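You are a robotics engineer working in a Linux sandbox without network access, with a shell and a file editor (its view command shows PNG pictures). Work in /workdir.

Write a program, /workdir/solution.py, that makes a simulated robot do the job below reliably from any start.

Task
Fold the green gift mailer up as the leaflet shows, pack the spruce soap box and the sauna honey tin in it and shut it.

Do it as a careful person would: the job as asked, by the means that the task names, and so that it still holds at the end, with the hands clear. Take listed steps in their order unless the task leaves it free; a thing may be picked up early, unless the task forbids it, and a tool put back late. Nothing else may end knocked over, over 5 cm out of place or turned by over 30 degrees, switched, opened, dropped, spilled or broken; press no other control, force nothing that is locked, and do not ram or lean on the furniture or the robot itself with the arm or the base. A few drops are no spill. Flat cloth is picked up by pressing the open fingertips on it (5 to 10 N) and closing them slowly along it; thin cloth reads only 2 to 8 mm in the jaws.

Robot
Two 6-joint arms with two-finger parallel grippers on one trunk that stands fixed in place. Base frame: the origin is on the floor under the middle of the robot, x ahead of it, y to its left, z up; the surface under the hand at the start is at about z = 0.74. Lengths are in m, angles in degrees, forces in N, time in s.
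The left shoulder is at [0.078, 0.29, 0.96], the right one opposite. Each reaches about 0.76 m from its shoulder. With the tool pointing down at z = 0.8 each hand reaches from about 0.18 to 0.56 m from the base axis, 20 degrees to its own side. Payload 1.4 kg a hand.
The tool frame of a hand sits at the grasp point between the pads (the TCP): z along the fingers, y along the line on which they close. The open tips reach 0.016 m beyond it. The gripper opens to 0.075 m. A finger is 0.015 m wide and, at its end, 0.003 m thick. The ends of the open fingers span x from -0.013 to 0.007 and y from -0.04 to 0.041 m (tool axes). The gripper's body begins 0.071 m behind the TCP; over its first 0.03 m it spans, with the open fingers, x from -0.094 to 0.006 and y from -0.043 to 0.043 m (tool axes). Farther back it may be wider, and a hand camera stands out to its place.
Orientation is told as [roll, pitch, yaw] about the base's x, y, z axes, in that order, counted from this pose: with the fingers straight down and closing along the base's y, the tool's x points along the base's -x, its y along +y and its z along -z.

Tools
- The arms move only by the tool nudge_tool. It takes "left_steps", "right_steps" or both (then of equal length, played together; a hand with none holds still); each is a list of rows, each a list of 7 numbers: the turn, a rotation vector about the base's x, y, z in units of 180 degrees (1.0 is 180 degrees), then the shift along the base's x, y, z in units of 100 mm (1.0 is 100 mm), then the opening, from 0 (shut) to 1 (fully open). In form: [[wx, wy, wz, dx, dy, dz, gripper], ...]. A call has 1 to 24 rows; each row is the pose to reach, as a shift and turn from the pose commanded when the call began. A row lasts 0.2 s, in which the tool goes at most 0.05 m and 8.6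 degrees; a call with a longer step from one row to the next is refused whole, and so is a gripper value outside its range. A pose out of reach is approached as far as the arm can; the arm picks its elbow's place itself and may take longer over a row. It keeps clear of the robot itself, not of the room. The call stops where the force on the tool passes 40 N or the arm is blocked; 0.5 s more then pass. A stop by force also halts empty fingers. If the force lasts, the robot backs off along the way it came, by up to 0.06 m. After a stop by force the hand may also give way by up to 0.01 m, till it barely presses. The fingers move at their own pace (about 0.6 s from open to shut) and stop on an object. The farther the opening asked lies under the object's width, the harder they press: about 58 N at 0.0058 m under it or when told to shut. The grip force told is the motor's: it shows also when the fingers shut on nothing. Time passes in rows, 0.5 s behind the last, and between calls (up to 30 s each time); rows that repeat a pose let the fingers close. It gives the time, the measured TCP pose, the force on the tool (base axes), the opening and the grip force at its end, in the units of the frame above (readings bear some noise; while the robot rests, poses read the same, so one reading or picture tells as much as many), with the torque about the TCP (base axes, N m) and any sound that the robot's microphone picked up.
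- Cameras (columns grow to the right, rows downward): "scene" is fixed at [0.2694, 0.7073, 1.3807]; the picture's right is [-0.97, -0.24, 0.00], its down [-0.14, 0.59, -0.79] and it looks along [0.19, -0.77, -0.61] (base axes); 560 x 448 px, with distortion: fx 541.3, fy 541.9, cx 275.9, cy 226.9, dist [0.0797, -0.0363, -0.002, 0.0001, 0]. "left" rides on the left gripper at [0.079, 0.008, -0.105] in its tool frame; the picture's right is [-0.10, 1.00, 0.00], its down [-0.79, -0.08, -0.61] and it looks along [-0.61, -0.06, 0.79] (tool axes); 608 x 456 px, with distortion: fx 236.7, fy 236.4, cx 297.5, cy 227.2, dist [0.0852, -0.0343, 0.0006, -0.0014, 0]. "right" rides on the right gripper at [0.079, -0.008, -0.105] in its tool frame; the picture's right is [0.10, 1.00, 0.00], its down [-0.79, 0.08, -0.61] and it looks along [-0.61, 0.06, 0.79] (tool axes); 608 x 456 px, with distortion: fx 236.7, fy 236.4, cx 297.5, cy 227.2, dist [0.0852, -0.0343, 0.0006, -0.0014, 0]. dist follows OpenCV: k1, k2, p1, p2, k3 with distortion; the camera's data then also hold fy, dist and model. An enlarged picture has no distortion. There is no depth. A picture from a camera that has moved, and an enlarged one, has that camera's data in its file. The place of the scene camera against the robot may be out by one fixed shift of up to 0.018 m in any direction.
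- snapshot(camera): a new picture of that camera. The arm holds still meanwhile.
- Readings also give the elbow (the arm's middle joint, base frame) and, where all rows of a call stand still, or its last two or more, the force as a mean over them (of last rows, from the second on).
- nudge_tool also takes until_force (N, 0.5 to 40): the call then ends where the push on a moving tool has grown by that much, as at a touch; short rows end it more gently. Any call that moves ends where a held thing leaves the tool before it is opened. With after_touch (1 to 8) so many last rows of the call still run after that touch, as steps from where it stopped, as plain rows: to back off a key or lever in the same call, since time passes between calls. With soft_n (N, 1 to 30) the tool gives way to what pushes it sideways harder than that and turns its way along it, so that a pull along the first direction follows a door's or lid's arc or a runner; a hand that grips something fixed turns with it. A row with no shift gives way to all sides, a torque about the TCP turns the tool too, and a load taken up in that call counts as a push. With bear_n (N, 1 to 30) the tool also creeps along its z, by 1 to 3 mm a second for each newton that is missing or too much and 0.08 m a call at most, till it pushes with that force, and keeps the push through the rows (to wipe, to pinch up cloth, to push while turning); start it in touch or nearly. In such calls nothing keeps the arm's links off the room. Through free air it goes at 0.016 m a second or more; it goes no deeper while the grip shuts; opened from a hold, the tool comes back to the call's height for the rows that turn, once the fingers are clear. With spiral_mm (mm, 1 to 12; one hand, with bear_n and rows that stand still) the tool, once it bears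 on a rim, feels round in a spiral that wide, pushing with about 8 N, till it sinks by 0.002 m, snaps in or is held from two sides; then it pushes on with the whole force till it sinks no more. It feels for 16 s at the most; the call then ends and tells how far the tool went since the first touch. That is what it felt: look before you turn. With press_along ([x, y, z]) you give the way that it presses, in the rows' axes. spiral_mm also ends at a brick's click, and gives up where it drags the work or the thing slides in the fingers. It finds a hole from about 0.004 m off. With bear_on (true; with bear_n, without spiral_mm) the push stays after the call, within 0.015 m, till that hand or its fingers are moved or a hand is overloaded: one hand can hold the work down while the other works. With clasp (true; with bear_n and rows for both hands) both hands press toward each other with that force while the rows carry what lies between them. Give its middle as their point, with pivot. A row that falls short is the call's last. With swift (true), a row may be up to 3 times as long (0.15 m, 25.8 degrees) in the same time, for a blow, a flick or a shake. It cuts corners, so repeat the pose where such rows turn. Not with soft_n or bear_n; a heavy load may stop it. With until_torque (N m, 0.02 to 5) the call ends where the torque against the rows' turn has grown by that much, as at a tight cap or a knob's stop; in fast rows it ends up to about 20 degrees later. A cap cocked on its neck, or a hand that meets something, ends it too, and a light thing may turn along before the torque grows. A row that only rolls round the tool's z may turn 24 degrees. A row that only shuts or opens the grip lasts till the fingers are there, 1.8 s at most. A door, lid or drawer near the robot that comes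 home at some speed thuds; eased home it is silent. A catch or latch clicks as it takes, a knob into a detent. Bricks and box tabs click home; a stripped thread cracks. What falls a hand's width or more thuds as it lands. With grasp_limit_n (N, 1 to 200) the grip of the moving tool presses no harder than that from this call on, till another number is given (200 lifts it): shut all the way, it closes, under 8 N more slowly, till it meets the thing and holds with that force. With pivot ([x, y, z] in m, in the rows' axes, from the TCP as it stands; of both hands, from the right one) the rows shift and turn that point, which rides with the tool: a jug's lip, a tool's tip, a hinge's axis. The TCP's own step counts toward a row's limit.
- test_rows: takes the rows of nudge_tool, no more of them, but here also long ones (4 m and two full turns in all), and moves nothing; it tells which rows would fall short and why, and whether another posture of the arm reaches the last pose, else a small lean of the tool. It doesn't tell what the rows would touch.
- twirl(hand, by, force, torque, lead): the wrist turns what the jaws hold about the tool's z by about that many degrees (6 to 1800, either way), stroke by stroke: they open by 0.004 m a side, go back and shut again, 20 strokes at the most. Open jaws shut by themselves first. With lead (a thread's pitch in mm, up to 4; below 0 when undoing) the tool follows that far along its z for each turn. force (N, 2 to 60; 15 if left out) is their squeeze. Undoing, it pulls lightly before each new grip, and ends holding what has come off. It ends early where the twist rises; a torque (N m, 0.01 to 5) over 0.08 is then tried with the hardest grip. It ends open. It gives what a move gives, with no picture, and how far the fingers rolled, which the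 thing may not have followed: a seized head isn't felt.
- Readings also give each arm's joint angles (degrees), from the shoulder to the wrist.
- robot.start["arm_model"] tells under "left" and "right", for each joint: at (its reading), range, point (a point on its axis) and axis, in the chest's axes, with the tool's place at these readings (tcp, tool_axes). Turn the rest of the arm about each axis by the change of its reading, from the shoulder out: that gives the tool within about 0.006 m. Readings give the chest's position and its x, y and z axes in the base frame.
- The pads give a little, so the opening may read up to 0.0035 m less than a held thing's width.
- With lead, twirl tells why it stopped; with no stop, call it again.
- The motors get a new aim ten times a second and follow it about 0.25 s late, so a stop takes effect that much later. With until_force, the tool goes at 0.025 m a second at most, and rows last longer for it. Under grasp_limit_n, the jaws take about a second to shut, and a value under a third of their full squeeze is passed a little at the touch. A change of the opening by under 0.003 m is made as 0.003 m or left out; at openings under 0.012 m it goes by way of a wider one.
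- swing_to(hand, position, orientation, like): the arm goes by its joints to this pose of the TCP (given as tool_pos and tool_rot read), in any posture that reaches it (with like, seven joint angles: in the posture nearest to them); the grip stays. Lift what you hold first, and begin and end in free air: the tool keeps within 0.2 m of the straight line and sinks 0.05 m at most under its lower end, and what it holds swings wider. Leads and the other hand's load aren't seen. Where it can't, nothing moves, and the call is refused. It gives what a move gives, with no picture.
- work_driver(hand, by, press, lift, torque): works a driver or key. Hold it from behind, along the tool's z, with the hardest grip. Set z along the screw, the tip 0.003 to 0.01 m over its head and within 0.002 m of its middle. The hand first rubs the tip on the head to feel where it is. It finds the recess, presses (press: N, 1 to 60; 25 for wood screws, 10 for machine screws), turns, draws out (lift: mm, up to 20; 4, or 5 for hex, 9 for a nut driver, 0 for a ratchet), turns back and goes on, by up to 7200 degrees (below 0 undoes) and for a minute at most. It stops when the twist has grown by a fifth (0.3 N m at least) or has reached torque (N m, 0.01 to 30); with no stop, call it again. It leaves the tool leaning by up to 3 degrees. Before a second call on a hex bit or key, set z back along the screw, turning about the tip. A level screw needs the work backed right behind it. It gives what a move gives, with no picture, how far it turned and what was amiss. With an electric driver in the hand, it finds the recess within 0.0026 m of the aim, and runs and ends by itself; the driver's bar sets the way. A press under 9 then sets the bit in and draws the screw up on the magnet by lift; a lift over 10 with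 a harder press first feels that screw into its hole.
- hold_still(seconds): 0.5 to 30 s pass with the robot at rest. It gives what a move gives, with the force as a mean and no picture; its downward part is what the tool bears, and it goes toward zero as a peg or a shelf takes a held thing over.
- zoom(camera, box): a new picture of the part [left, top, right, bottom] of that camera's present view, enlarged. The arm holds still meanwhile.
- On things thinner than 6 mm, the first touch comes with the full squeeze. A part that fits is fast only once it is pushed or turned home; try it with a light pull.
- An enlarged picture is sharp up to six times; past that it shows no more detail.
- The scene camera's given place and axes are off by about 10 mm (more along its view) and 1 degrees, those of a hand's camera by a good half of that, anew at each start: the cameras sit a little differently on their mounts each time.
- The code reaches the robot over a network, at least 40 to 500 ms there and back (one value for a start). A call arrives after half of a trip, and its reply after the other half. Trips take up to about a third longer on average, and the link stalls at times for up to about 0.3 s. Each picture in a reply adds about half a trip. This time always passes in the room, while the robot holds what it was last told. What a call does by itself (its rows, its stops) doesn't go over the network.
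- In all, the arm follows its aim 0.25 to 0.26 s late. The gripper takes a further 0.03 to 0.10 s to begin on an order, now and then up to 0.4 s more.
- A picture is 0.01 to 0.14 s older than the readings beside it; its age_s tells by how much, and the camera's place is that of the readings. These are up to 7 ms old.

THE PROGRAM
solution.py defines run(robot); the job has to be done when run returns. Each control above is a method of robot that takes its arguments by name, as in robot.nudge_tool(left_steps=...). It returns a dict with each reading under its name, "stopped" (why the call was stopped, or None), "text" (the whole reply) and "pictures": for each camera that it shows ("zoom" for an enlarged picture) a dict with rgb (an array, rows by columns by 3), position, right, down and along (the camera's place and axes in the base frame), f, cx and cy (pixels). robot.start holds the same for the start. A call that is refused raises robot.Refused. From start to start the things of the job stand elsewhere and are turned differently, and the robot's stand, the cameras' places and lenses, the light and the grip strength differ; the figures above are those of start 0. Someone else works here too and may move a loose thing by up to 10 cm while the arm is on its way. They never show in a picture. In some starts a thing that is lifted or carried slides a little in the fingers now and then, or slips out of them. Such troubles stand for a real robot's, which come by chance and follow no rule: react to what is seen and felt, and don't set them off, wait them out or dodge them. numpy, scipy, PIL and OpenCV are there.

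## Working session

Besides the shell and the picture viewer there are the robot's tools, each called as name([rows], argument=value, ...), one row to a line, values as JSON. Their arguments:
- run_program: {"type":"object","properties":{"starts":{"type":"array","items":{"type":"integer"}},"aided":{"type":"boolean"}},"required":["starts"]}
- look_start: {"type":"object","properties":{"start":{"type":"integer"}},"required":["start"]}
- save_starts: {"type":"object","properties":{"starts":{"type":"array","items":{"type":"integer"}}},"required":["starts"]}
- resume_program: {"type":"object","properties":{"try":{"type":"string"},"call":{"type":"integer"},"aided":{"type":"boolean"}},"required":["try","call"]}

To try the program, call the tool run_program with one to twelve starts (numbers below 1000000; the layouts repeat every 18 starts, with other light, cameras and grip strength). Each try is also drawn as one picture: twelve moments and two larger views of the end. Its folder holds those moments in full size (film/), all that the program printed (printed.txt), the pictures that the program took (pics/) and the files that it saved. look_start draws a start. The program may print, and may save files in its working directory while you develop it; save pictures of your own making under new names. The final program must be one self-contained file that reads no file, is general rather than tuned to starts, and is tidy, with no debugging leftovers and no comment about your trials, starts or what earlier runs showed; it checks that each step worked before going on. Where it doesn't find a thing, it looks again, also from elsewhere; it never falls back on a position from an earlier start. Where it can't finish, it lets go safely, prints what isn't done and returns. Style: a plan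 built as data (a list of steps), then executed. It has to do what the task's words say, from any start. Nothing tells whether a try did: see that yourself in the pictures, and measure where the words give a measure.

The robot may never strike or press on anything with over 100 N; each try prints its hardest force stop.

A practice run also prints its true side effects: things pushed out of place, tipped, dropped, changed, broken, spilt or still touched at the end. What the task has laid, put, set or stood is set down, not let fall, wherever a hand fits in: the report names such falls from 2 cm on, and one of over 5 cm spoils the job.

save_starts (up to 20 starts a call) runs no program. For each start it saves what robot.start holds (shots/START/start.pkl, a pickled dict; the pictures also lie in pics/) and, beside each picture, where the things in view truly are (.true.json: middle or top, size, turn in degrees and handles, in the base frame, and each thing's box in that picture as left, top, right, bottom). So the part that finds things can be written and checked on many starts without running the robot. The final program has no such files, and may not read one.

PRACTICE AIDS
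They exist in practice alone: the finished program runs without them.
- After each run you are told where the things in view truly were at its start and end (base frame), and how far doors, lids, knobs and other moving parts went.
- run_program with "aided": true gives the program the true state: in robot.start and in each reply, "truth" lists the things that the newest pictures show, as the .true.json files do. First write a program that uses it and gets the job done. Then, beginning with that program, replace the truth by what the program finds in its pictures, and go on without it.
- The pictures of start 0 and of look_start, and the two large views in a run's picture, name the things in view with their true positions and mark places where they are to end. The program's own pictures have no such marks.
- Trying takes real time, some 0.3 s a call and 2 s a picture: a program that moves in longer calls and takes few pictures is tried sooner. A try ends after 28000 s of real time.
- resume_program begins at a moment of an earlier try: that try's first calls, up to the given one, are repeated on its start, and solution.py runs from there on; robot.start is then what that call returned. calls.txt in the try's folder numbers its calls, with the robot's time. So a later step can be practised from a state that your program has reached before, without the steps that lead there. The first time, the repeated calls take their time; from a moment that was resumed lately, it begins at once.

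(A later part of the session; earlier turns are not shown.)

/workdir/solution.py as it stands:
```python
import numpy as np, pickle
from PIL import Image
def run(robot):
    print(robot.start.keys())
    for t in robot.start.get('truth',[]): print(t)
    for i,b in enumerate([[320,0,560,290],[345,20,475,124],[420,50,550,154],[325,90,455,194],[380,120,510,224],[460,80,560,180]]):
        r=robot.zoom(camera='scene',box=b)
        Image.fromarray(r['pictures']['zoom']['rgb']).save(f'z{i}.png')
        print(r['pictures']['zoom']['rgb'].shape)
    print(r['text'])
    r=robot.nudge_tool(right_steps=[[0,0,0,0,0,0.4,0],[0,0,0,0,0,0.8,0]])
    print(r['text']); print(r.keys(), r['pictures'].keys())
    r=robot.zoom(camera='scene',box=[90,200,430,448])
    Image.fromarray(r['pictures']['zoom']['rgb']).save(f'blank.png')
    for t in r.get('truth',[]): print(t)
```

run_program(starts=[17], aided=true)

```text
start 17: the program ran to its end; ended at 5 s after 8 calls; force stops 0; side effects: none; picture: runs/002_start17/film.png
truly, at the start (base frame, m): green gift mailer middle [0.384, -0.171, 0.741], turned -88.0 degrees; spruce soap box middle [0.39, 0.144, 0.753], turned -112.0 degrees; green gift mailer inside top [0.388, -0.171, 0.743], turned -88.0 degrees; sauna honey tin middle [0.474, 0.103, 0.753], turned -122.0 degrees; water jug middle [0.485, 0.67, 0.912], turned -70.0 degrees; green gift mailer front wall middle [0.3, -0.174, 0.741], turned to 0.0 degrees (shut 90.0, open 0.0); green gift mailer left front ear middle [0.297, -0.065, 0.741], turned to -0.0 degrees (shut 90.0, open 0.0); green gift mailer left outer wall middle [0.38, -0.052, 0.741], turned to -0.0 degrees (shut 90.0, open 0.0); green gift mailer right front ear middle [0.305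, -0.283, 0.741], turned to -0.0 degrees (shut 90.0, open 0.0); green gift mailer left wall top middle [0.378, -0.018, 0.741], turned to 0.0 degrees (shut 90.0, open 0.0); green gift mailer back wall middle [0.468, -0.168, 0.741], turned to -0.0 degrees (shut 90.0, open 0.0); green gift mailer right outer wall middle [0.388, -0.29, 0.741], turned to -0.0 degrees (shut 90.0, open 0.0); green gift mailer left inner wall middle [0.377, 0.015, 0.741], turned to 0.0 degrees (shut 90.0, open 0.0); green gift mailer left back ear middle [0.463, -0.059, 0.741], turned to 0.0 degrees (shut 90.0, open 0.0); green gift mailer right wall top middle [0.389, -0.324, 0.741], turned to 0.0 degrees (shut 90.0, open 0.0); green gift mailer right back ear middle [0.471, -0.277, 0.741], turned to 0.0 degrees (shut 90.0, open 0.0)
truly, at the end (base frame, m): green gift mailer middle [0.384, -0.171, 0.741], turned -88.0 degrees; spruce soap box middle [0.39, 0.144, 0.753], turned -112.0 degrees; green gift mailer inside top [0.388, -0.171, 0.743], turned -88.0 degrees; sauna honey tin middle [0.474, 0.103, 0.753], turned -122.0 degrees; water jug middle [0.485, 0.67, 0.912], turned -70.0 degrees; green gift mailer front wall middle [0.3, -0.174, 0.741], turned to 0.0 degrees (shut 90.0, open 0.0); green gift mailer left front ear middle [0.297, -0.065, 0.741], turned to -0.0 degrees (shut 90.0, open 0.0); green gift mailer left outer wall middle [0.38, -0.052, 0.741], turned to -0.0 degrees (shut 90.0, open 0.0); green gift mailer right front ear middle [0.305, -0.283, 0.741], turned to -0.0 degrees (shut 90.0, open 0.0); green gift mailer left wall top middle [0.378, -0.018, 0.741], turned to 0.0 degrees (shut 90.0, open 0.0); green gift mailer back wall middle [0.468, -0.168, 0.741],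 turned to -0.0 degrees (shut 90.0, open 0.0); green gift mailer right outer wall middle [0.388, -0.29, 0.741], turned to -0.0 degrees (shut 90.0, open 0.0); green gift mailer left inner wall middle [0.377, 0.015, 0.741], turned to 0.0 degrees (shut 90.0, open 0.0); green gift mailer left back ear middle [0.463, -0.059, 0.741], turned to 0.0 degrees (shut 90.0, open 0.0); green gift mailer right wall top middle [0.389, -0.324, 0.741], turned to 0.0 degrees (shut 90.0, open 0.0); green gift mailer right back ear middle [0.471, -0.277, 0.741], turned to 0.0 degrees (shut 90.0, open 0.0)
truly, parts that move: green gift mailer front wall turns from 90 (shut) to 0 (open) degrees: 0 at the start, 0 to 0 on the way, 0 at the end; green gift mailer left front ear turns from 90 (shut) to 0 (open) degrees: -0 at the start, -0 to -0 on the way, -0 at the end; green gift mailer left outer wall turns from 90 (shut) to 0 (open) degrees: -0 at the start, -0 to -0 on the way, -0 at the end; green gift mailer right front ear turns from 90 (shut) to 0 (open) degrees: -0 at the start, -0 to -0 on the way, -0 at the end; green gift mailer left wall top turns from 90 (shut) to 0 (open) degrees: 0 at the start, 0 to 0 on the way, 0 at the end; green gift mailer back wall turns from 90 (shut) to 0 (open) degrees: -0 at the start, -0 to -0 on the way, -0 at the end; green gift mailer right outer wall turns from 90 (shut) to 0 (open) degrees: -0 at the start, -0 to -0 on the way, -0 at the end; green gift mailer left inner wall turns from 90 (shut) to 0 (open) degrees: 0 at the start, 0 to 0 on the way, 0 at the end
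 0.762]}
{'name': 'water jug', 'centre': [0.485, 0.67, 0.912], 'size': [0.173, 0.12, 0.145], 'yaw': -70.0, 'tilt': 0, 'foot_top_z': [0.84, 0.985], 'handles': [[0.512, 0.595, 0.92]]}
{'name': 'green gift mailer front wall', 'centre': [0.3, -0.174, 0.741], 'moves': 'turns', 'axis': [-0.04, 1.0, 0.0], 'pivot': [0.33, -0.173, 0.741], 'now': 0.0, 'shut_open': [90.0, 0.0]}
{'name': 'green gift mailer left front ear', 'centre': [0.297, -0.065, 0.741], 'handles': [[0.3, -0.047, 0.741]], 'moves': 'turns', 'axis': [1.0, 0.04, 0.0], 'pivot': [0.296, -0.089, 0.741], 'now': -0.0, 'shut_open': [90.0, 0.0]}
{'name': 'green gift mailer left outer wall', 'centre': [0.38, -0.052, 0.741], 'moves': 'turns', 'axis': [1.0, 0.04, 0.0], 'pivot': [0.381, -0.083, 0.741], 'now': -0.0, 'shut_open': [90.0, 0.0]}
{'name': 'green gift mailer right front ear', 'centre': [0.305, -0.283, 0.741], 'handles': [[0.309, -0.301, 0.741]], 'moves': 'turns', 'axis': [-1.0, -0.04, 0.0], 'pivot': [0.302, -0.259, 0.741], 'now': -0.0, 'shut_open': [90.0, 0.0]}
{'name': 'green gift mailer left wall top', 'centre': [0.378, -0.018, 0.741], 'moves': 'turns', 'axis': [1.0, 0.04, 0.0], 'pivot': [0.378, -0.022, 0.741], 'now': 0.0, 'shut_open': [90.0, 0.0]}
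{'name': 'green gift mailer back wall', 'centre': [0.468, -0.168, 0.741], 'moves': 'turns', 'axis': [0.04, -1.0, 0.0], 'pivot': [0.438, -0.169, 0.741], 'now': -0.0, 'shut_open': [90.0, 0.0]}
{'name': 'green gift mailer right outer wall', 'centre': [0.388, -0.29, 0.741], 'moves': 'turns', 'axis': [-1.0, -0.04, 0.0], 'pivot': [0.387, -0.259, 0.741], 'now': -0.0, 'shut_open': [90.0, 0.0]}
{'name': 'green gift mailer left inner wall', 'centre': [0.377, 0.015, 0.741], 'handles': [[0.376, 0.037, 0.741]], 'moves': 'turns', 'axis': [1.0, 0.04, 0.0], 'pivot': [0.378, -0.015, 0.741], 'now': 0.0, 'shut_open': [90.0, 0.0]}
{'name': 'green gift mailer left back ear', 'centre': [0.463, -0.059, 0.741], 'handles': [[0.458, -0.041, 0.741]], 'moves': 'turns', 'axis': [1.0, 0.04, 0.0], 'pivot': [0.466, -0.083, 0.741], 'now': 0.0, 'shut_open': [90.0, 0.0]}
{'name': 'green gift mailer right wall top', 'centre': [0.389, -0.324, 0.741], 'moves': 'turns', 'axis': [-1.0, -0.04, 0.0], 'pivot': [0.389, -0.32, 0.741], 'now': 0.0, 'shut_open': [90.0, 0.0]}
{'name': 'green gift mailer right back ear', 'centre': [0.471, -0.277, 0.741], 'handles': [[0.467, -0.295, 0.741]], 'moves': 'turns', 'axis': [-1.0, -0.04, 0.0], 'pivot': [0.472, -0.253, 0.741], 'now': 0.0, 'shut_open': [90.0, 0.0]}
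```

```bash
cd /workdir; ls -R runs/002_start17 | head -50; grep -v "^{" runs/002_start17/printed.txt; cat runs/002_start17/calls.txt
```

```text
runs/002_start17:
blank.png
calls.txt
film
film.png
pics
printed.txt
solution.py
z0.png
z1.png
z2.png
z3.png
z4.png
z5.png

runs/002_start17/film:
00_0s.png
01_0s.png
02_0s.png
03_0s.png
04_0s.png
05_0s.png
06_5s.png
07_5s.png
08_5s.png
09_5s.png
10_5s.png
11_5s.png

runs/002_start17/pics:
000_left.json
000_left.png
000_right.json
000_right.png
000_scene.json
000_scene.png
001_zoom.json
001_zoom.png
002_zoom.json
002_zoom.png
003_zoom.json
003_zoom.png
004_zoom.json
004_zoom.png
005_zoom.json
005_zoom.png
006_zoom.json
006_zoom.png
008_zoom.json
008_zoom.png
dict_keys(['stopped', 'text', 'clock', 'left_tool_pos', 'left_tool_rot', 'left_ft_force', 'left_ft_torque', 'left_grip_width', 'left_grip_force', 'left_joint angles', 'left_elbow', 'right_tool_pos', 'right_tool_rot', 'right_ft_force', 'right_ft_torque', 'right_grip_width', 'right_grip_force', 'right_joint angles', 'right_elbow', 'chest position', 'chest axes', 'truth', 'pictures', 'arm_model'])
(445, 560, 3)
(445, 560, 3)
(445, 560, 3)
(445, 560, 3)
(445, 560, 3)
(445, 560, 3)
4.50 times; it has an f, cx and cy of its own
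clock: 4.4
left_tool_pos: [0.3548, 0.4885, 0.9513]
left_tool_rot: [0.6, 0.0, 0.6]
left_ft_force: [0.5, 0.4, 0.2]
left_ft_torque: [-0.01, 0.02, 0.03]
left_grip_width: 0.075
left_grip_force: 0.1
left_joint angles: [-28.9, 25.8, 0.0, 79.4, 74.6, 90.6, -28.3]
left_elbow: [0.1781, 0.365, 1.1979]
right_tool_pos: [0.3029, -0.1403, 1.0292]
right_tool_rot: [0.6, -0.5, 0.7]
right_ft_force: [-2.7, -2.1, -3.0]
right_ft_torque: [0.05, 0.01, 0.02]
right_grip_width: 0.0
right_grip_force: 39.7
right_joint angles: [29.0, 12.9, 0.0, 78.8, 87.6, 89.7, 28.3]
right_elbow: [0.1288, -0.2619, 1.2171]
right hand out of reach, approached as far as the arm can: row 1 (row 1: joint 4 at its end (1 is at the shoulder); short by 0.011 m and 0.0 degrees)
right joints allow a turn about the tool's z of: [90.0, -150.0]
chest position: [0.0003, 0.0, 0.96]
chest axes: [[1.0, 0.0, 0.0], [0.0, 1.0, 0.0], [0.0, 0.0, 1.0]]
dict_keys(['stopped', 'text', 'clock', 'left_tool_pos', 'left_tool_rot', 'left_ft_force', 'left_ft_torque', 'left_grip_width', 'left_grip_force', 'left_joint angles', 'left_elbow', 'right_tool_pos', 'right_tool_rot', 'right_ft_force', 'right_ft_torque', 'right_grip_width', 'right_grip_force', 'right_joint angles', 'right_elbow', 'right hand out of reach, approached as far as the arm can', "right joints allow a turn about the tool's z of", 'chest position', 'chest axes', 'truth', 'pictures']) dict_keys([])
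1 0.3 s zoom
2 0.8 s zoom
3 1.2 s zoom
4 1.7 s zoom
5 2.2 s zoom
6 2.7 s zoom
7 4.4 s nudge_tool
8 4.7 s zoom
```

View /workdir/runs/002_start17/z0.png

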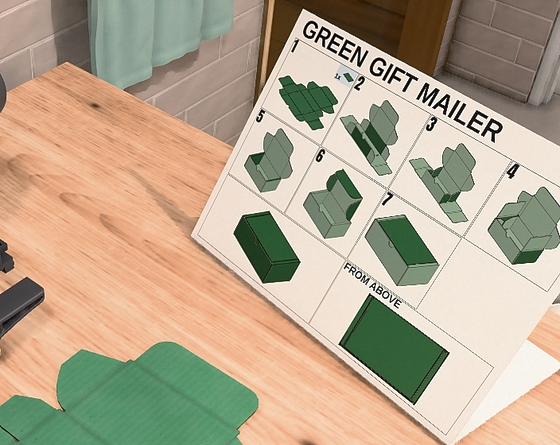

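View /workdir/runs/002_start17/blank.png

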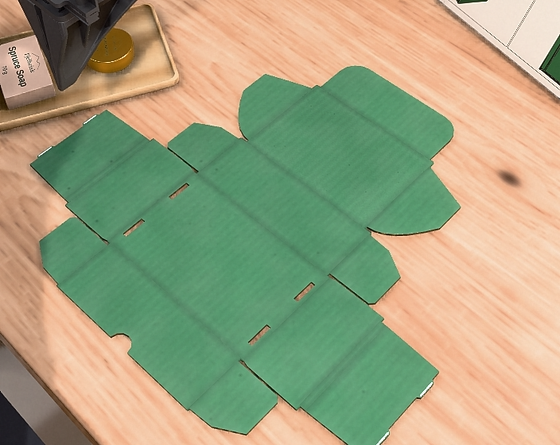

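```bash
cd /workdir; python3 -c "
from PIL import Image; import numpy as np
a=[np.array(Image.open(f'runs/002_start17/z{i}.png')) for i in range(1,6)]
Image.fromarray(np.vstack([np.hstack(a[:2]),np.hstack(a[2:4])])).resize((1680,1335),Image.LANCZOS).save('v/leaf.png')"
```

```text
(no output)
```

View /workdir/v/leaf.png

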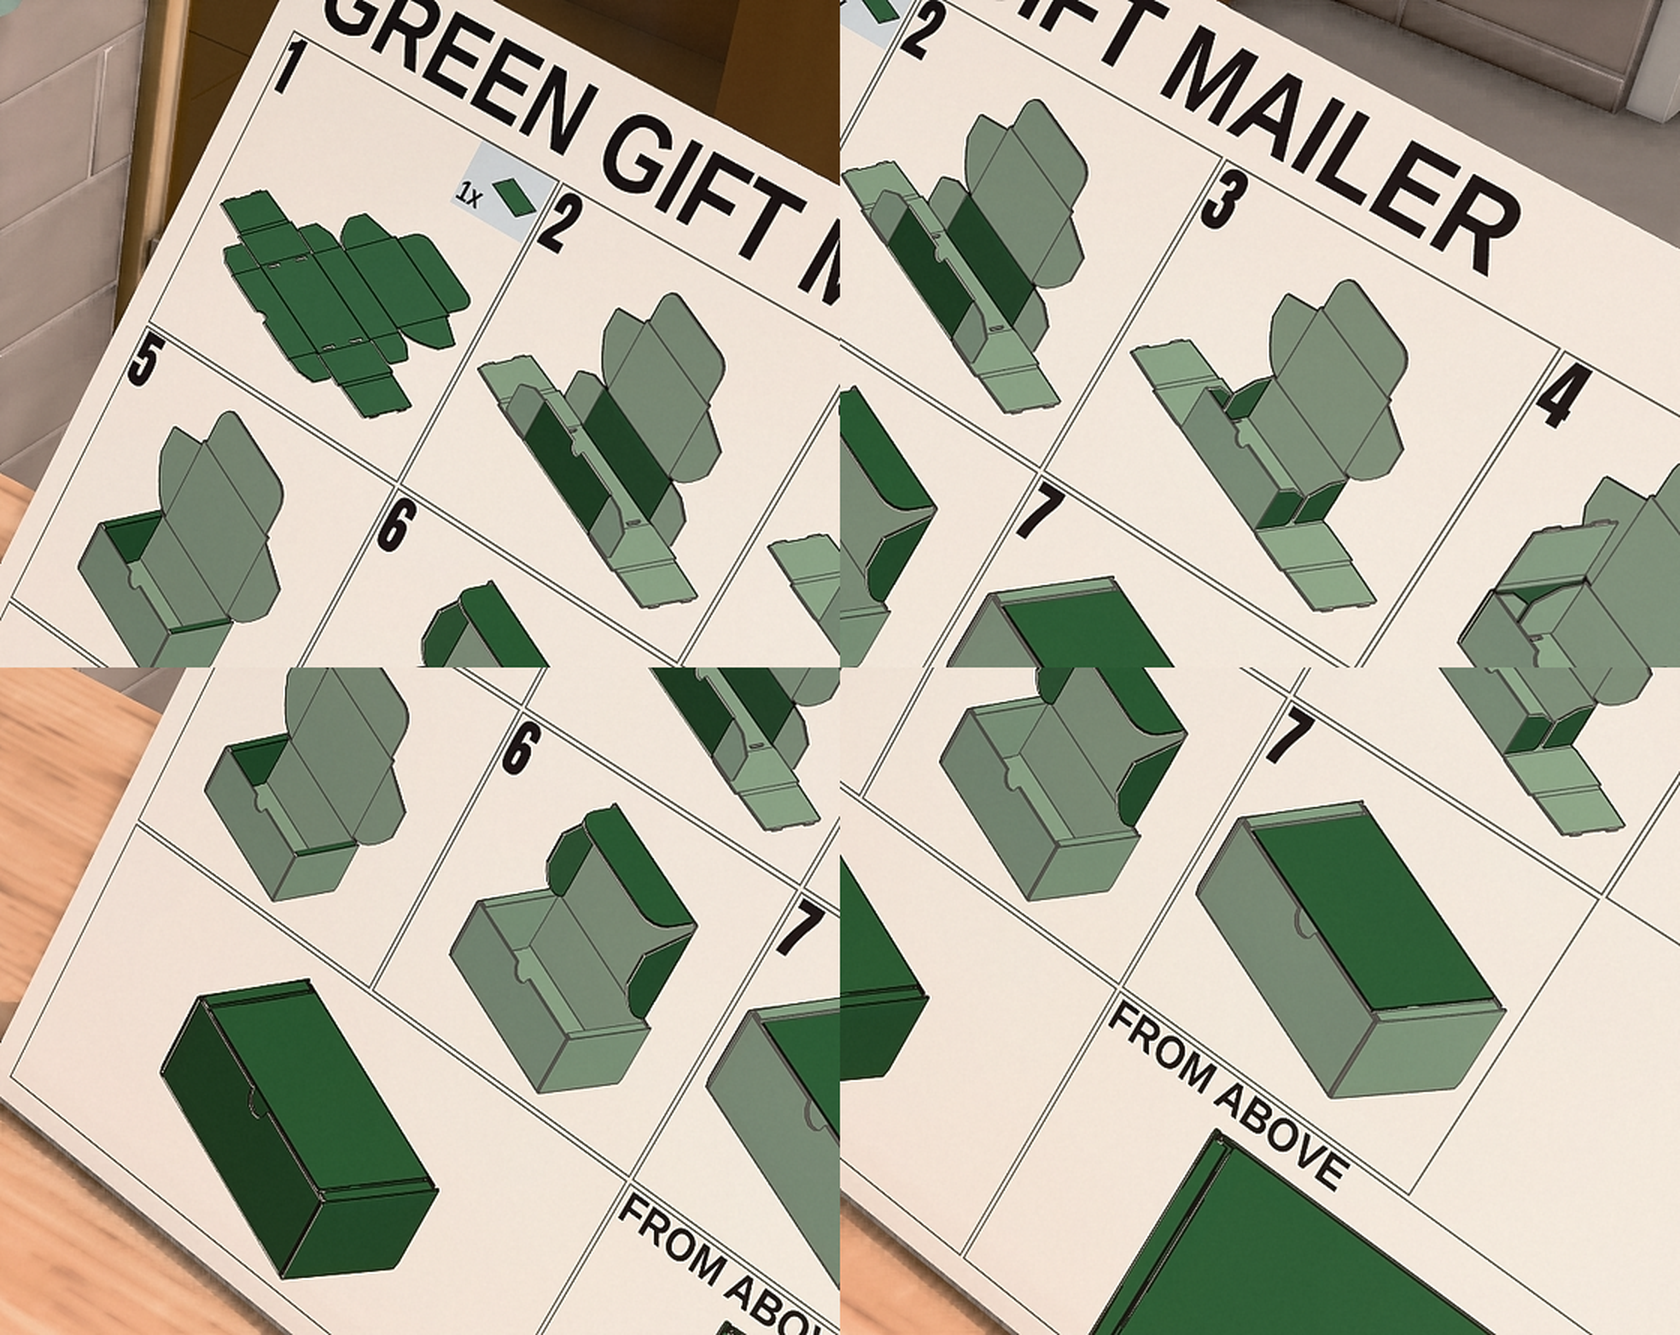

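```bash
cd /workdir; python3 -c "import mujoco" ; pip list 2>/dev/null | head -40; which gcc g++ cc; free -g
python3 - <<'E'
import json,pickle,numpy as np,collections
acc=collections.defaultdict(list)
for i in range(18):
    T={}
    for c in ['scene','left','right']:
        for t in json.load(open(f'/workdir/shots/{i}/pics/000_{c}.true.json'))['things']: T[t['name']]=t
    m=T['green gift mailer']; a=np.radians(m['yaw']+90); c=np.array(m['centre'])
    # refine yaw
    R=np.array([[np.cos(a),-np.sin(a),0],[np.sin(a),np.cos(a),0],[0,0,1]])
    for n,t in T.items():
        if 'moves' in t:
            h=R.T@(np.array(t['handles'][0])-c) if 'handles' in t else np.full(3,np.nan)
            acc[n].append(np.r_[(R.T@(np.array(t['pivot'])-c))[:2],(R.T@(np.array(t['centre'])-c))[:2],h[:2],(R.T@np.array(t['axis']))[:2]/1000,t['shut_open'][0]/1000])
np.set_printoptions(precision=1,suppress=True,linewidth=200)
for n,v in sorted(acc.items()): print(n[18:].ljust(20),len(v),np.mean(v,0)*1000)
E
```

```text
               total        used        free      shared  buff/cache   available
Mem:               3           0           3           0           0           3
Swap:              0           0           0
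back wall            17 [53.8  0.1 84.4  0.1  nan  nan  0.  -1.  90. ]
front wall           17 [-54.1   0.  -84.3  -0.    nan   nan  -0.    1.   90. ]
left back ear        18 [ 85.1  85.   83.  108.7  79.  126.9   1.    0.   90. ]
left front ear       13 [-85.3  85.  -83.3 108.8 -79.6 127.    1.    0.   90. ]
left inner wall      15 [ -0.2 156.   -0.4 186.2  -0.4 208.5   1.    0.   90. ]
left lid wing        8 [165.5  77.5 167.5  99.6 178.  121.3   1.    0.   90. ]
left outer wall      18 [ -0.1  88.3  -0.1 119.2   nan   nan   1.    0.   90. ]
left wall top        12 [ -0.2 149.3  -0.1 152.8   nan   nan   1.    0.   90. ]
lid                  11 [114.7  -0.  167.4   0.1   nan   nan   0.   -1.   90. ]
right back ear       18 [  85.1  -84.8   83.  -108.7   79.1 -126.8   -1.    -0.    90. ]
right front ear      10 [ -85.4  -84.8  -83.1 -108.8  -79.3 -127.    -1.    -0.    90. ]
right inner wall     6 [  -0.2 -156.    -0.2 -186.1   -0.5 -208.1   -1.    -0.    90. ]
right lid wing       6 [ 165.7  -77.2  167.8  -99.4  178.5 -120.7   -1.    -0.    90. ]
right outer wall     18 [  -0.1  -88.2   -0.2 -118.9    nan    nan   -1.    -0.    90. ]
right wall top       13 [  -0.  -149.3   -0.1 -152.9    nan    nan   -1.    -0.    90. ]
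tuck flap            1 [219.1  -1.5 246.8  -1.7 266.2  -1.7  -0.   -1.   90. ]which: no gcc in (/usr/local/sbin:/usr/local/bin:/usr/sbin:/usr/bin:/sbin:/bin)
which: no g++ in (/usr/local/sbin:/usr/local/bin:/usr/sbin:/usr/bin:/sbin:/bin)
which: no cc in (/usr/local/sbin:/usr/local/bin:/usr/sbin:/usr/bin:/sbin:/bin)
```

```bash
cd /workdir; python3 - <<'E' 2>&1
import importlib
for m in ['mujoco','matplotlib','numba','sklearn','skimage','torch','shapely','trimesh','cv2','scipy','numpy']:
    try: print(m, importlib.import_module(m).__version__)
    except Exception as e: print(m,'no',type(e).__name__)
E
```

```text
mujoco 3.10.0
matplotlib no ModuleNotFoundError
numba no ModuleNotFoundError
sklearn no ModuleNotFoundError
skimage no ModuleNotFoundError
torch no ModuleNotFoundError
shapely no ModuleNotFoundError
trimesh no ModuleNotFoundError
cv2 4.12.0
scipy 1.16.1
numpy 2.3.5
```

```bash
mkdir -p /workdir/dev; cd /workdir/dev; cat > lib0.py <<'E'
import numpy as np, pickle, cv2
from PIL import Image
from scipy.spatial.transform import Rotation as Rot
np.set_printoptions(precision=4,suppress=True,linewidth=200)
R0=np.diag([-1.,1,-1])
def rpy(r,p,y): return Rot.from_euler('xyz',[r,p,y],degrees=True).as_matrix()@R0
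def torpy(R): return Rot.from_matrix(R@R0).as_euler('xyz',degrees=True)
def rv(v): return Rot.from_rotvec(v).as_matrix()
def lg(R): return Rot.from_matrix(R).as_rotvec()
def unit(v): v=np.array(v,float); return v/np.linalg.norm(v)
def axes(z,x):
    z=unit(z); x=np.array(x,float); x=unit(x-z*(x@z)); return np.column_stack([x,np.cross(z,x),z])
class Bot:
    def __init__(s,robot):
        s.r=robot; s.last=robot.start; s.cmd={}; s.g={}; s.n=0
        for h in ('left','right'):
            s.cmd[h]=s.meas(h); s.g[h]=s.last[h+'_grip_width']/0.075
            s.g[h]=min(1,max(0,s.g[h]))
    def meas(s,h): return np.array(s.last[h+'_tool_pos']),rpy(*s.last[h+'_tool_rot'])
    def force(s,h): return np.array(s.last[h+'_ft_force'])
    def go(s,step=0.04,ang=7.5,minrows=1,**kw):
        """kw: left=[(p,R,g),...] right=[...] equal length waypoint lists"""
        paths={h:kw.pop(h) for h in ('left','right') if h in kw}
        paths={h:(p if isinstance(p,list) else [p]) for h,p in paths.items()}
        cur={h:(*s.cmd[h],s.g[h]) for h in paths}; rows={h:[] for h in paths}
        for i in range(len(next(iter(paths.values())))):
            n=minrows; tg={}
            for h in paths:
                p,R,g=paths[h][i]; p=cur[h][0] if p is None else np.array(p,float); R=cur[h][1] if R is None else R; g=cur[h][2] if g is None else g
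                tg[h]=(p,R,g)
                n=max(n,int(np.ceil(np.linalg.norm(p-cur[h][0])/step-1e-9)),int(np.ceil(np.degrees(np.linalg.norm(lg(R@cur[h][1].T)))/ang-1e-9)))
            for h in paths:
                p0,Ra,g0=cur[h]; p,R,g=tg[h]; w=lg(R@Ra.T)
                for k in range(1,n+1): t=k/n; rows[h].append((p0+(p-p0)*t,rv(w*t)@Ra,g0+(g-g0)*t))
                cur[h]=tg[h]
        N=len(next(iter(rows.values())))
        for a in range(0,N,24):
            args={}
            for h in rows:
                p0,Ra=s.cmd[h]
                args[h+'_steps']=[[*map(float,lg(R@Ra.T)/np.pi),*map(float,(p-p0)*10),float(min(1,max(0,g)))] for p,R,g in rows[h][a:a+24]]
            s.last=s.r.nudge_tool(**args,**kw); s.n+=1
            for h in rows:
                p,R,g=rows[h][a:a+24][-1]; s.cmd[h]=(p,R); s.g[h]=g
            for k in s.last:
                if 'reach' in k: print('   !',k,s.last[k][:200])
            if s.last['stopped']:
                print('   stopped:',s.last['stopped'])
                for h in rows: s.cmd[h]=s.meas(h)
                break
        return s.last
    def show(s,tag='',hands=('left','right')):
        for h in hands:
            p,R=s.meas(h)
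            print(f"{tag} t={s.last['clock']} {h[0]} pos {p} err_mm {np.round((p-s.cmd[h][0])*1000,1)} rerr {np.round(np.degrees(lg(R@s.cmd[h][1].T)),1)} F {s.force(h)} g {s.last[h+'_grip_width']} {s.last[h+'_grip_force']}")
    def snap(s,cam,name=None):
        r=s.r.snapshot(camera=cam); s.last=r; s.n+=1; p=r['pictures'][cam]
        if name: s.save(name,p,r)
        return p
    def save(s,name,p,r):
        Image.fromarray(p['rgb']).save(name+'.png'); pickle.dump((p,{k:v for k,v in r.items() if k!='pictures'}),open(name+'.pkl','wb'))
    def zoom_at(s,P,size,name=None,cam='scene'):
        c=s.r.start['pictures']['scene'] if cam=='scene' and 'scene' in s.r.start['pictures'] else s.campic(cam)
        u=project(c,np.array([P]))[0]; d=(np.array(P)-c['position'])@c['along']; hw=c['f']*size/d/2
        H,W=c['rgb'].shape[:2]; hh=hw*H/W; hw=min(hw,W/2); hh=min(hh,H/2)
        x=np.clip(u[0],hw,W-hw); y=np.clip(u[1],hh,H-hh)
        r=s.r.zoom(camera=cam,box=[int(x-hw),int(y-hh),int(x+hw),int(y+hh)]); s.last=r; s.n+=1; p=r['pictures']['zoom']
        if name: s.save(name,p,r)
        return p
    def campic(s,cam):
        if cam=='scene':
            if not hasattr(s,'sc'): s.sc=s.snap('scene')
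            return s.sc
        return s.snap(cam)
    def angles(s):
        return {t['name'][18:]:t['now'] for t in s.last.get('truth',[]) if 'now' in t}
def project(c,P):
    d=np.asarray(P)-c['position']; z=d@c['along']; x=d@c['right']/z; y=d@c['down']/z
    k=c.get('dist')
    if k is not None and np.any(k):
        r2=x*x+y*y; f=1+k[0]*r2+k[1]*r2*r2+k[4]*r2**3
        x,y=x*f+2*k[2]*x*y+k[3]*(r2+2*x*x),y*f+k[2]*(r2+2*y*y)+2*k[3]*x*y
    return np.stack([c['cx']+c['f']*x,c['cy']+c.get('fy',c['f'])*y],-1)
def thing(r,name):
    for t in r.get('truth',[]):
        if t['name']==name: return t
def mailer_frame(r):
    m=thing(r,'green gift mailer'); a=np.radians(m['yaw']+90)
    return np.array([*m['centre'][:2],0.74]),rv([0,0,a])
E
cat > e1.py <<'E'
def run(robot):
    b=Bot(robot); c=robot.start['pictures']['scene']
    O,M=mailer_frame(robot.start)
    b.go(left=([0.25,0.35,0.95],rpy(0,0,-20),1))
    b.show('a')
    P=np.array([0.45,-0.15,0.86]); v=unit(P-c['position']); print(v)
    z=unit(np.array([0,0,-1])-v*(-v[2])); 
    side=np.cross(v,z)
    print(z,side)
    R=axes(z,side if side[0]<0 else -side); print(torpy(R))
    for g in (1,0):
        b.go(right=[(P,R,g),(P,R,g),(P,R,g)]); b.show('b',['right'])
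        b.zoom_at(P-0.1*z,0.36,f'side{g}')
    b.zoom_at(P-0.03*z,0.15,f'sidez')
    R2=R@rv([0,0,-np.pi/2]); print(torpy(R2))
    for g in (0,1):
        b.go(right=[(P,R2,g),(P,R2,g),(P,R2,g)]); b.show('b',['right'])
        b.zoom_at(P-0.1*z,0.36,f'front{g}')
    b.zoom_at(P-0.03*z,0.15,f'frontz')
    b.go(right=(P,R,1))
    # overhead view
    b.go(right=([0.40,-0.13,0.90],rpy(0,20,0),1)); b.show('c',['right']); b.snap('right','top1')
    b.go(right=([0.40,-0.13,0.90],rpy(0,20,0),0),minrows=4); b.snap('right','top0')
    b.go(right=([0.2,-0.42,0.95],rpy(0,0,0),0)); b.show('d',['right'])
    b.zoom_at(O+M@[0.07,0,0],0.55,'blank')
E
cat lib0.py e1.py > ../solution.py
```

```text
(no output)
```

run_program(starts=[13], aided=true)

```text
start 13: the program ran to its end; ended at 19 s after 18 calls; force stops 0; side effects: none; picture: runs/003_start13/film.png
truly, at the start (base frame, m): green gift mailer middle [0.351, -0.133, 0.741], turned -106.0 degrees; spruce soap box middle [0.27, 0.183, 0.753], turned -91.0 degrees; green gift mailer inside top [0.355, -0.134, 0.743], turned -106.0 degrees; sauna honey tin middle [0.363, 0.175, 0.753], turned -101.0 degrees; green gift mailer front wall middle [0.27, -0.11, 0.741], turned to 0.0 degrees (shut 90.0, open 0.0); green gift mailer left front ear middle [0.3, -0.006, 0.741], turned to -0.0 degrees (shut 90.0, open 0.0); green gift mailer left outer wall middle [0.383, -0.018, 0.741], turned to -0.0 degrees (shut 90.0, open 0.0); green gift mailer back wall middle [0.432, -0.156, 0.741], turned to -0.0 degrees (shut 90.0, open 0.0); green gift mailer right front ear middle [0.241, -0.215, 0.741], turned to -0.0 degrees (shut 90.0, open 0.0); green gift mailer right outer wall middle [0.318,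 -0.247, 0.741], turned to -0.0 degrees (shut 90.0, open 0.0); green gift mailer left wall top middle [0.392, 0.014, 0.741], turned to 0.0 degrees (shut 90.0, open 0.0); green gift mailer left back ear middle [0.46, -0.051, 0.741], turned to 0.0 degrees (shut 90.0, open 0.0); small order tray middle [0.315, 0.179, 0.745], turned -95.0 degrees; green gift mailer right wall top middle [0.309, -0.28, 0.741], turned to 0.0 degrees (shut 90.0, open 0.0); green gift mailer right back ear middle [0.401, -0.26, 0.741], turned to 0.0 degrees (shut 90.0, open 0.0); green gift mailer left inner wall middle [0.401, 0.046, 0.741], turned to 0.0 degrees (shut 90.0, open 0.0)
truly, at the end (base frame, m): green gift mailer middle [0.351, -0.133, 0.741], turned -106.0 degrees; spruce soap box middle [0.27, 0.183, 0.753], turned -91.0 degrees; green gift mailer inside top [0.355, -0.134, 0.743], turned -106.0 degrees; sauna honey tin middle [0.363, 0.175, 0.753], turned -101.0 degrees; small order tray middle [0.315, 0.179, 0.745], turned -95.0 degrees; green gift mailer right inner wall middle [0.3, -0.312, 0.741], turned to 0.0 degrees (shut 90.0, open 0.0); green gift mailer right wall top middle [0.309, -0.28, 0.741], turned to 0.0 degrees (shut 90.0, open 0.0); green gift mailer right front ear middle [0.241, -0.215, 0.741], turned to -0.0 degrees (shut 90.0, open 0.0); green gift mailer right outer wall middle [0.318, -0.247, 0.741], turned to -0.0 degrees (shut 90.0, open 0.0); water jug middle [0.435, 0.67, 0.912], turned -70.0 degrees; green gift mailer left inner wall middle [0.401, 0.046, 0.741], turned to 0.0 degrees (shut 90.0, open 0.0); green gift mailer right back ear middle [0.401, -0.26, 0.741], turned to 0.0 degrees (shut 90.0, open 0.0); green gift mailer left front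 ear middle [0.3, -0.006, 0.741], turned to -0.0 degrees (shut 90.0, open 0.0); green gift mailer front wall middle [0.27, -0.11, 0.741], turned to 0.0 degrees (shut 90.0, open 0.0); green gift mailer left wall top middle [0.392, 0.014, 0.741], turned to 0.0 degrees (shut 90.0, open 0.0); green gift mailer left outer wall middle [0.383, -0.018, 0.741], turned to -0.0 degrees (shut 90.0, open 0.0)
truly, parts that move: green gift mailer front wall turns from 90 (shut) to 0 (open) degrees: 0 at the start, 0 to 0 on the way, 0 at the end; green gift mailer left front ear turns from 90 (shut) to 0 (open) degrees: -0 at the start, -0 to -0 on the way, -0 at the end; green gift mailer left outer wall turns from 90 (shut) to 0 (open) degrees: -0 at the start, -0 to -0 on the way, -0 at the end; green gift mailer back wall turns from 90 (shut) to 0 (open) degrees: -0 at the start, -0 to -0 on the way, -0 at the end; green gift mailer right front ear turns from 90 (shut) to 0 (open) degrees: -0 at the start, -0 to -0 on the way, -0 at the end; green gift mailer right outer wall turns from 90 (shut) to 0 (open) degrees: -0 at the start, -0 to -0 on the way, -0 at the end; green gift mailer left wall top turns from 90 (shut) to 0 (open) degrees: 0 at the start, 0 to 0 on the way, 0 at the end; green gift mailer left back ear turns from 90 (shut) to 0 (open) degrees: 0 at the start, 0 to 0 on the way, 0 at the end
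a t=1.8 l pos [0.2484 0.3485 0.9516] err_mm [-1.6 -1.5  1.6] rerr [0.1 0.9 2.3] F [2.1 0.3 0.1] g 0.075 0.2
a t=1.8 r pos [ 0.3141 -0.1118  0.9531] err_mm [-0.1  0.   0. ] rerr [-0.  -0.   0.1] F [-1.1  0.2 -0.8] g 0.075 0.0
[ 0.3604  0.6817 -0.6367]
[-0.2975 -0.5629 -0.7711] [-0.8841  0.4673  0.    ]
[-39.5457   0.     -27.8602]
   ! right hand out of reach, approached as far as the arm can row 4 (row 4: joint 4 at its end (1 is at the shoulder); short by 0.012 m and 4.0 degrees)
b t=3.2 r pos [ 0.3828 -0.1273  0.9061] err_mm [-67.2  22.7  46.1] rerr [21.2 -5.5 14.2] F [-4.4 -2.1 -0.3] g 0.075 0.1
b t=5.1 r pos [ 0.3792 -0.1299  0.9064] err_mm [-70.8  20.1  46.4] rerr [20.2 -4.4 13.8] F [2.9 0.7 0.7] g 0.0 40.6
[-0.     39.5457 62.1398]
   ! right hand out of reach, approached as far as the arm can row 1 (row 1: joint 4 at its end (1 is at the shoulder); short by 0.002 m and 4.0 degrees)
b t=6.5 r pos [ 0.38   -0.1319  0.9064] err_mm [-70.   18.1  46.4] rerr [ -1.  -41.7 -63.4] F [-3.7 -3.  -0.8] g 0.0 40.0
b t=8.6 r pos [ 0.3816 -0.1309  0.9062] err_mm [-68.4  19.1  46.2] rerr [ -0.6 -41.5 -62.9] F [-2.9 -1.6 -0.1] g 0.075 0.0
   ! right hand out of reach, approached as far as the arm can row 10 (row 10: joint 4 at its end (1 is at the shoulder); short by 0.001 m and 7.0 degrees)
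c t=13.8 r pos [ 0.3301 -0.1161  0.942 ] err_mm [-69.9  13.9  42. ] rerr [ -4.7 -16.3 -53.3] F [2.9 2.  0.5] g 0.075 0.0
d t=18.5 r pos [ 0.1307 -0.4053  0.9914] err_mm [-69.3  14.7  41.4] rerr [ 14.1 -14.7 -52.6] F [-0.1  0.2 -2. ] g 0.0 44.9
```

```bash
cd /workdir/dev; cat > kin.py <<'E'
BASE={'left':np.array([0.06,0.3,0.96]),'right':np.array([0.06,-0.3,0.96])}
L1,L2,L3,LT,XT,OFF=0.264,0.2522,0.0739,0.1664,0.0437,np.radians(13.76)
QLO=np.array([-148,-88,2,-88,2,-118.]); QHI=np.array([173,118,175,88,178,118.])
def ik(h,p,R):
    W=p-LT*R[:,2]-XT*R[:,0]-BASE[h]
    az=np.arctan2(W[1],W[0]); e=np.array([np.cos(az),np.sin(az),0]); n=np.array([-e[1],e[0],0]); z=R[:,2]
    phi=np.arctan2(z@e,z[2])%(2*np.pi); lat=np.arcsin(np.clip(z@n,-1,1))
    r=np.hypot(W[0],W[1])-0.02-L3*np.sin(phi); hh=W[2]-L3*np.cos(phi); d=np.hypot(r,hh)
    c=(d*d-L1*L1-L2*L2)/(2*L1*L2)
    if abs(c)>1: return None
    bend=np.arccos(c); q2=np.arctan2(r,hh)-np.arctan2(L2*np.sin(bend),L1+L2*c); q3=bend+OFF
    x0=e*np.cos(phi)-np.array([0,0,np.sin(phi)]); y0=np.cross(z,x0)
    roll=np.arctan2(R[:,0]@y0,R[:,0]@x0); s=1 if h=='left' else -1
    return np.degrees([-s*az,q2,q3,phi-q2-q3,np.pi/2+s*lat,-s*roll])
def margin(h,p,R):
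    q=ik(h,p,R)
    return -99 if q is None else min((q-QLO).min(),(QHI-q).min(),q[2]-25)
E
cat > t.py <<'E'
exec(open('lib0.py').read()); exec(open('kin.py').read())
import glob
for f in glob.glob('../runs/003_start13/*.pkl'):
    p,r=pickle.load(open(f,'rb'))
    for h in ('left','right'):
        print(h,np.round(ik(h,np.array(r[h+'_tool_pos']),rpy(*r[h+'_tool_rot'])),1),r[h+'_joint angles'])
for i in range(0,18,3):
    r=pickle.load(open(f'../shots/{i}/start.pkl','rb')); print(r['chest position'],r['arm_model']['left']['point'][0],r['left_elbow'])
    for h in ('left','right'):
        print(h,np.round(ik(h,np.array(r[h+'_tool_pos']),rpy(*r[h+'_tool_rot'])),1),r[h+'_joint angles'])
E
python3 t.py
```

```text
Traceback (most recent call last):
  File "/workdir/dev/t.py", line 6, in <module>
    print(h,np.round(ik(h,np.array(r[h+'_tool_pos']),rpy(*r[h+'_tool_rot'])),1),r[h+'_joint angles'])
                                   ~^^^^^^^^^^^^^^^
KeyError: 'left_tool_pos'
```

```bash
cd /workdir/dev; python3 -c "
import pickle,glob
for f in sorted(glob.glob('../runs/003_start13/*.pkl')): p,r=pickle.load(open(f,'rb')); print(f,list(r.keys()), r['text'][:300])
"; sed -i "s/    for h in ('left','right'):/    for h in [h for h in ('left','right') if h+'_tool_pos' in r]:/" t.py; python3 t.py
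```

```text
../runs/003_start13/blank.pkl ['stopped', 'text', '1.86 times; it has an f, cx and cy of its own', 'truth'] 1.86 times; it has an f, cx and cy of its own
../runs/003_start13/front0.pkl ['stopped', 'text', '2.66 times; it has an f, cx and cy of its own', 'truth'] 2.66 times; it has an f, cx and cy of its own
../runs/003_start13/front1.pkl ['stopped', 'text', '2.66 times; it has an f, cx and cy of its own', 'truth'] 2.66 times; it has an f, cx and cy of its own
../runs/003_start13/frontz.pkl ['stopped', 'text', '6.38 times; it has an f, cx and cy of its own', 'truth'] 6.38 times; it has an f, cx and cy of its own
../runs/003_start13/side0.pkl ['stopped', 'text', '2.66 times; it has an f, cx and cy of its own', 'truth'] 2.66 times; it has an f, cx and cy of its own
../runs/003_start13/side1.pkl ['stopped', 'text', '2.66 times; it has an f, cx and cy of its own', 'truth'] 2.66 times; it has an f, cx and cy of its own
../runs/003_start13/sidez.pkl ['stopped', 'text', '6.38 times; it has an f, cx and cy of its own', 'truth'] 6.38 times; it has an f, cx and cy of its own
../runs/003_start13/top0.pkl ['stopped', 'text', 'taken', 'truth'] taken
../runs/003_start13/top1.pkl ['stopped', 'text', 'taken', 'truth'] taken
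[0.0001, -0.0001, 0.9601] [0.06, 0.3, -0.0409] [0.122, 0.266, 1.2189]
left [28.5 11.1 94.  74.6 89.6 28. ] [28.5, 11.1, 0.0, 93.9, 74.6, 89.6, 27.9]
right [33.8 20.6 86.2 72.7 89.6 33.4] [33.8, 20.6, 0.0, 86.3, 72.7, 89.6, 33.3]
[0.0001, -0.0001, 0.9598] [0.06, 0.3, -0.0409] [0.172, 0.3649, 1.1999]
left [-30.2  24.6  80.7  74.4  90.2 -29.5] [-30.1, 24.6, 0.0, 80.6, 74.3, 90.3, -29.5]
right [28.2 11.7 81.9 86.1 89.5 27.7] [28.2, 11.6, 0.0, 82.0, 86.1, 89.5, 27.7]
[-0.0001, -0.0, 0.9601] [0.06, 0.3, -0.0409] [0.1219, 0.285, 1.2199]
left [13.6  9.5 91.6 78.5 89.6 13.1] [13.5, 9.6, 0.0, 91.5, 78.6, 89.5, 13.0]
right [45.3 19.4 87.9 72.3 90.1 44.7] [45.3, 19.5, 0.0, 87.8, 72.3, 90.0, 44.7]
[0.0001, -0.0, 0.96] [0.06, 0.3, -0.0409] [0.1022, 0.3181, 1.2229]
left [-22.7   5.4  97.3  77.7  90.2 -22.1] [-22.7, 5.5, 0.0, 97.2, 77.8, 90.2, -22.1]
right [14.3 10.8 99.  69.9 89.6 13.8] [14.3, 10.9, 0.0, 98.9, 69.9, 89.5, 13.7]
[0.0001, 0.0, 0.9601] [0.06, 0.3, -0.0409] [0.105, 0.292, 1.2229]
left [10.5  5.5 94.7 79.6 90.4 10.1] [10.4, 5.6, 0.0, 94.7, 79.6, 90.4, 10.0]
right [-22.    5.7  97.5  77.   90.4 -21.4] [-21.9, 5.8, 0.0, 97.5, 77.0, 90.4, -21.3]
[0.0002, 0.0003, 0.96] [0.06, 0.3, -0.0409] [0.0962, 0.3231, 1.223]
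left [-33.1   4.9 100.6  74.4  90.5 -32.6] [-33.1, 5.0, 0.0, 100.5, 74.5, 90.6, -32.5]
right [31.4 16.6 91.6 71.4 89.4 31. ] [31.4, 16.6, 0.0, 91.6, 71.4, 89.4, 31.1]
```

```bash
cd /workdir/dev; python3 - <<'E'
s=open('lib0.py').read()
s=s.replace("s.last=r; s.n+=1; p=","s.tr=r; s.n+=1; p=").replace("s.last=s.r.nudge_tool(**args,**kw); s.n+=1","s.last=s.tr=s.r.nudge_tool(**args,**kw); s.n+=1")
s=s.replace("s.r=robot; s.last=robot.start;","s.r=robot; s.last=s.tr=robot.start;").replace("for t in s.last.get('truth',[]) if 'now'","for t in s.tr.get('truth',[]) if 'now'")
s=s.replace("pickle.dump((p,{k:v for k,v in r.items() if k!='pictures'})","pickle.dump((p,{k:v for k,v in {**s.last,**r}.items() if k!='pictures'})")
s=s.replace("""            for k in s.last:
                if 'reach' in k: print('   !',k,s.last[k][:200])
            if s.last['stopped']:""","""            short=False
            for k in s.last:
                if 'reach' in k: print('   !',k,s.last[k][:200]); short=True
            if s.last['stopped'] or short:""")
s=s.replace("        N=len(next(iter(rows.values())))\n","""        N=len(next(iter(rows.values())))
        for h in rows:
            m=[margin(h,p,R) for p,R,g in rows[h]]
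            if min(m)<0: print('   margin',h,min(m),np.argmin(m),N,ik(h,*rows[h][int(np.argmin(m))][:2]))
""")
open('lib0.py','w').write(s)
E
cat > e1.py <<'E'
def run(robot):
    b=Bot(robot); c=robot.start['pictures']['scene']
    O,M=mailer_frame(robot.start)
    b.go(left=([0.25,0.35,0.95],rpy(0,0,-20),1))
    b.go(right=([0.40,-0.13,0.88],rpy(0,10,0),1)); b.show('c',['right']); b.snap('right','top1')
    b.go(right=([0.40,-0.13,0.88],rpy(0,10,0),0),minrows=4); b.snap('right','top0')
    P=np.array([0.42,-0.25,0.88]); v=unit(P-c['position']); print(v)
    for nm,ax in (('side',1),('front',0)):
        best=None
        for a in np.radians(np.arange(0,360,5)):
            e1=unit(np.array([0,0,-1])+v*v[2]); z=e1*np.cos(a)+np.cross(v,e1)*np.sin(a)
            for sg in (1,-1):
                R=axes(z,sg*v if ax==0 else sg*np.cross(v,z)); m=min(margin('right',P,R),15)-z[2]
                if z[2]<0 and (best is None or m>best[0]): best=(m,R)
        R=best[1]; print(nm,best[0],R)
        for g in (1,0):
            b.go(right=[(P,R,g),(P,R,g),(P,R,g)]); b.show('b',['right'])
            b.zoom_at(P-0.1*R[:,2],0.36,f'{nm}{g}')
            b.zoom_at(P-0.04*R[:,2],0.18,f'{nm}z{g}')
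        b.go(right=([0.36,-0.2,0.88],rpy(0,0,0),0))
    b.go(right=[([0.3,-0.4,0.95],rpy(0,0,0),0),([0.12,-0.6,0.95],rpy(0,0,-50),0)]); b.show('d',['right'])
    b.zoom_at(O+M@[0.07,0,0],0.55,'blank')
E
cat lib0.py kin.py e1.py > ../solution.py
```

```text
(no output)
```

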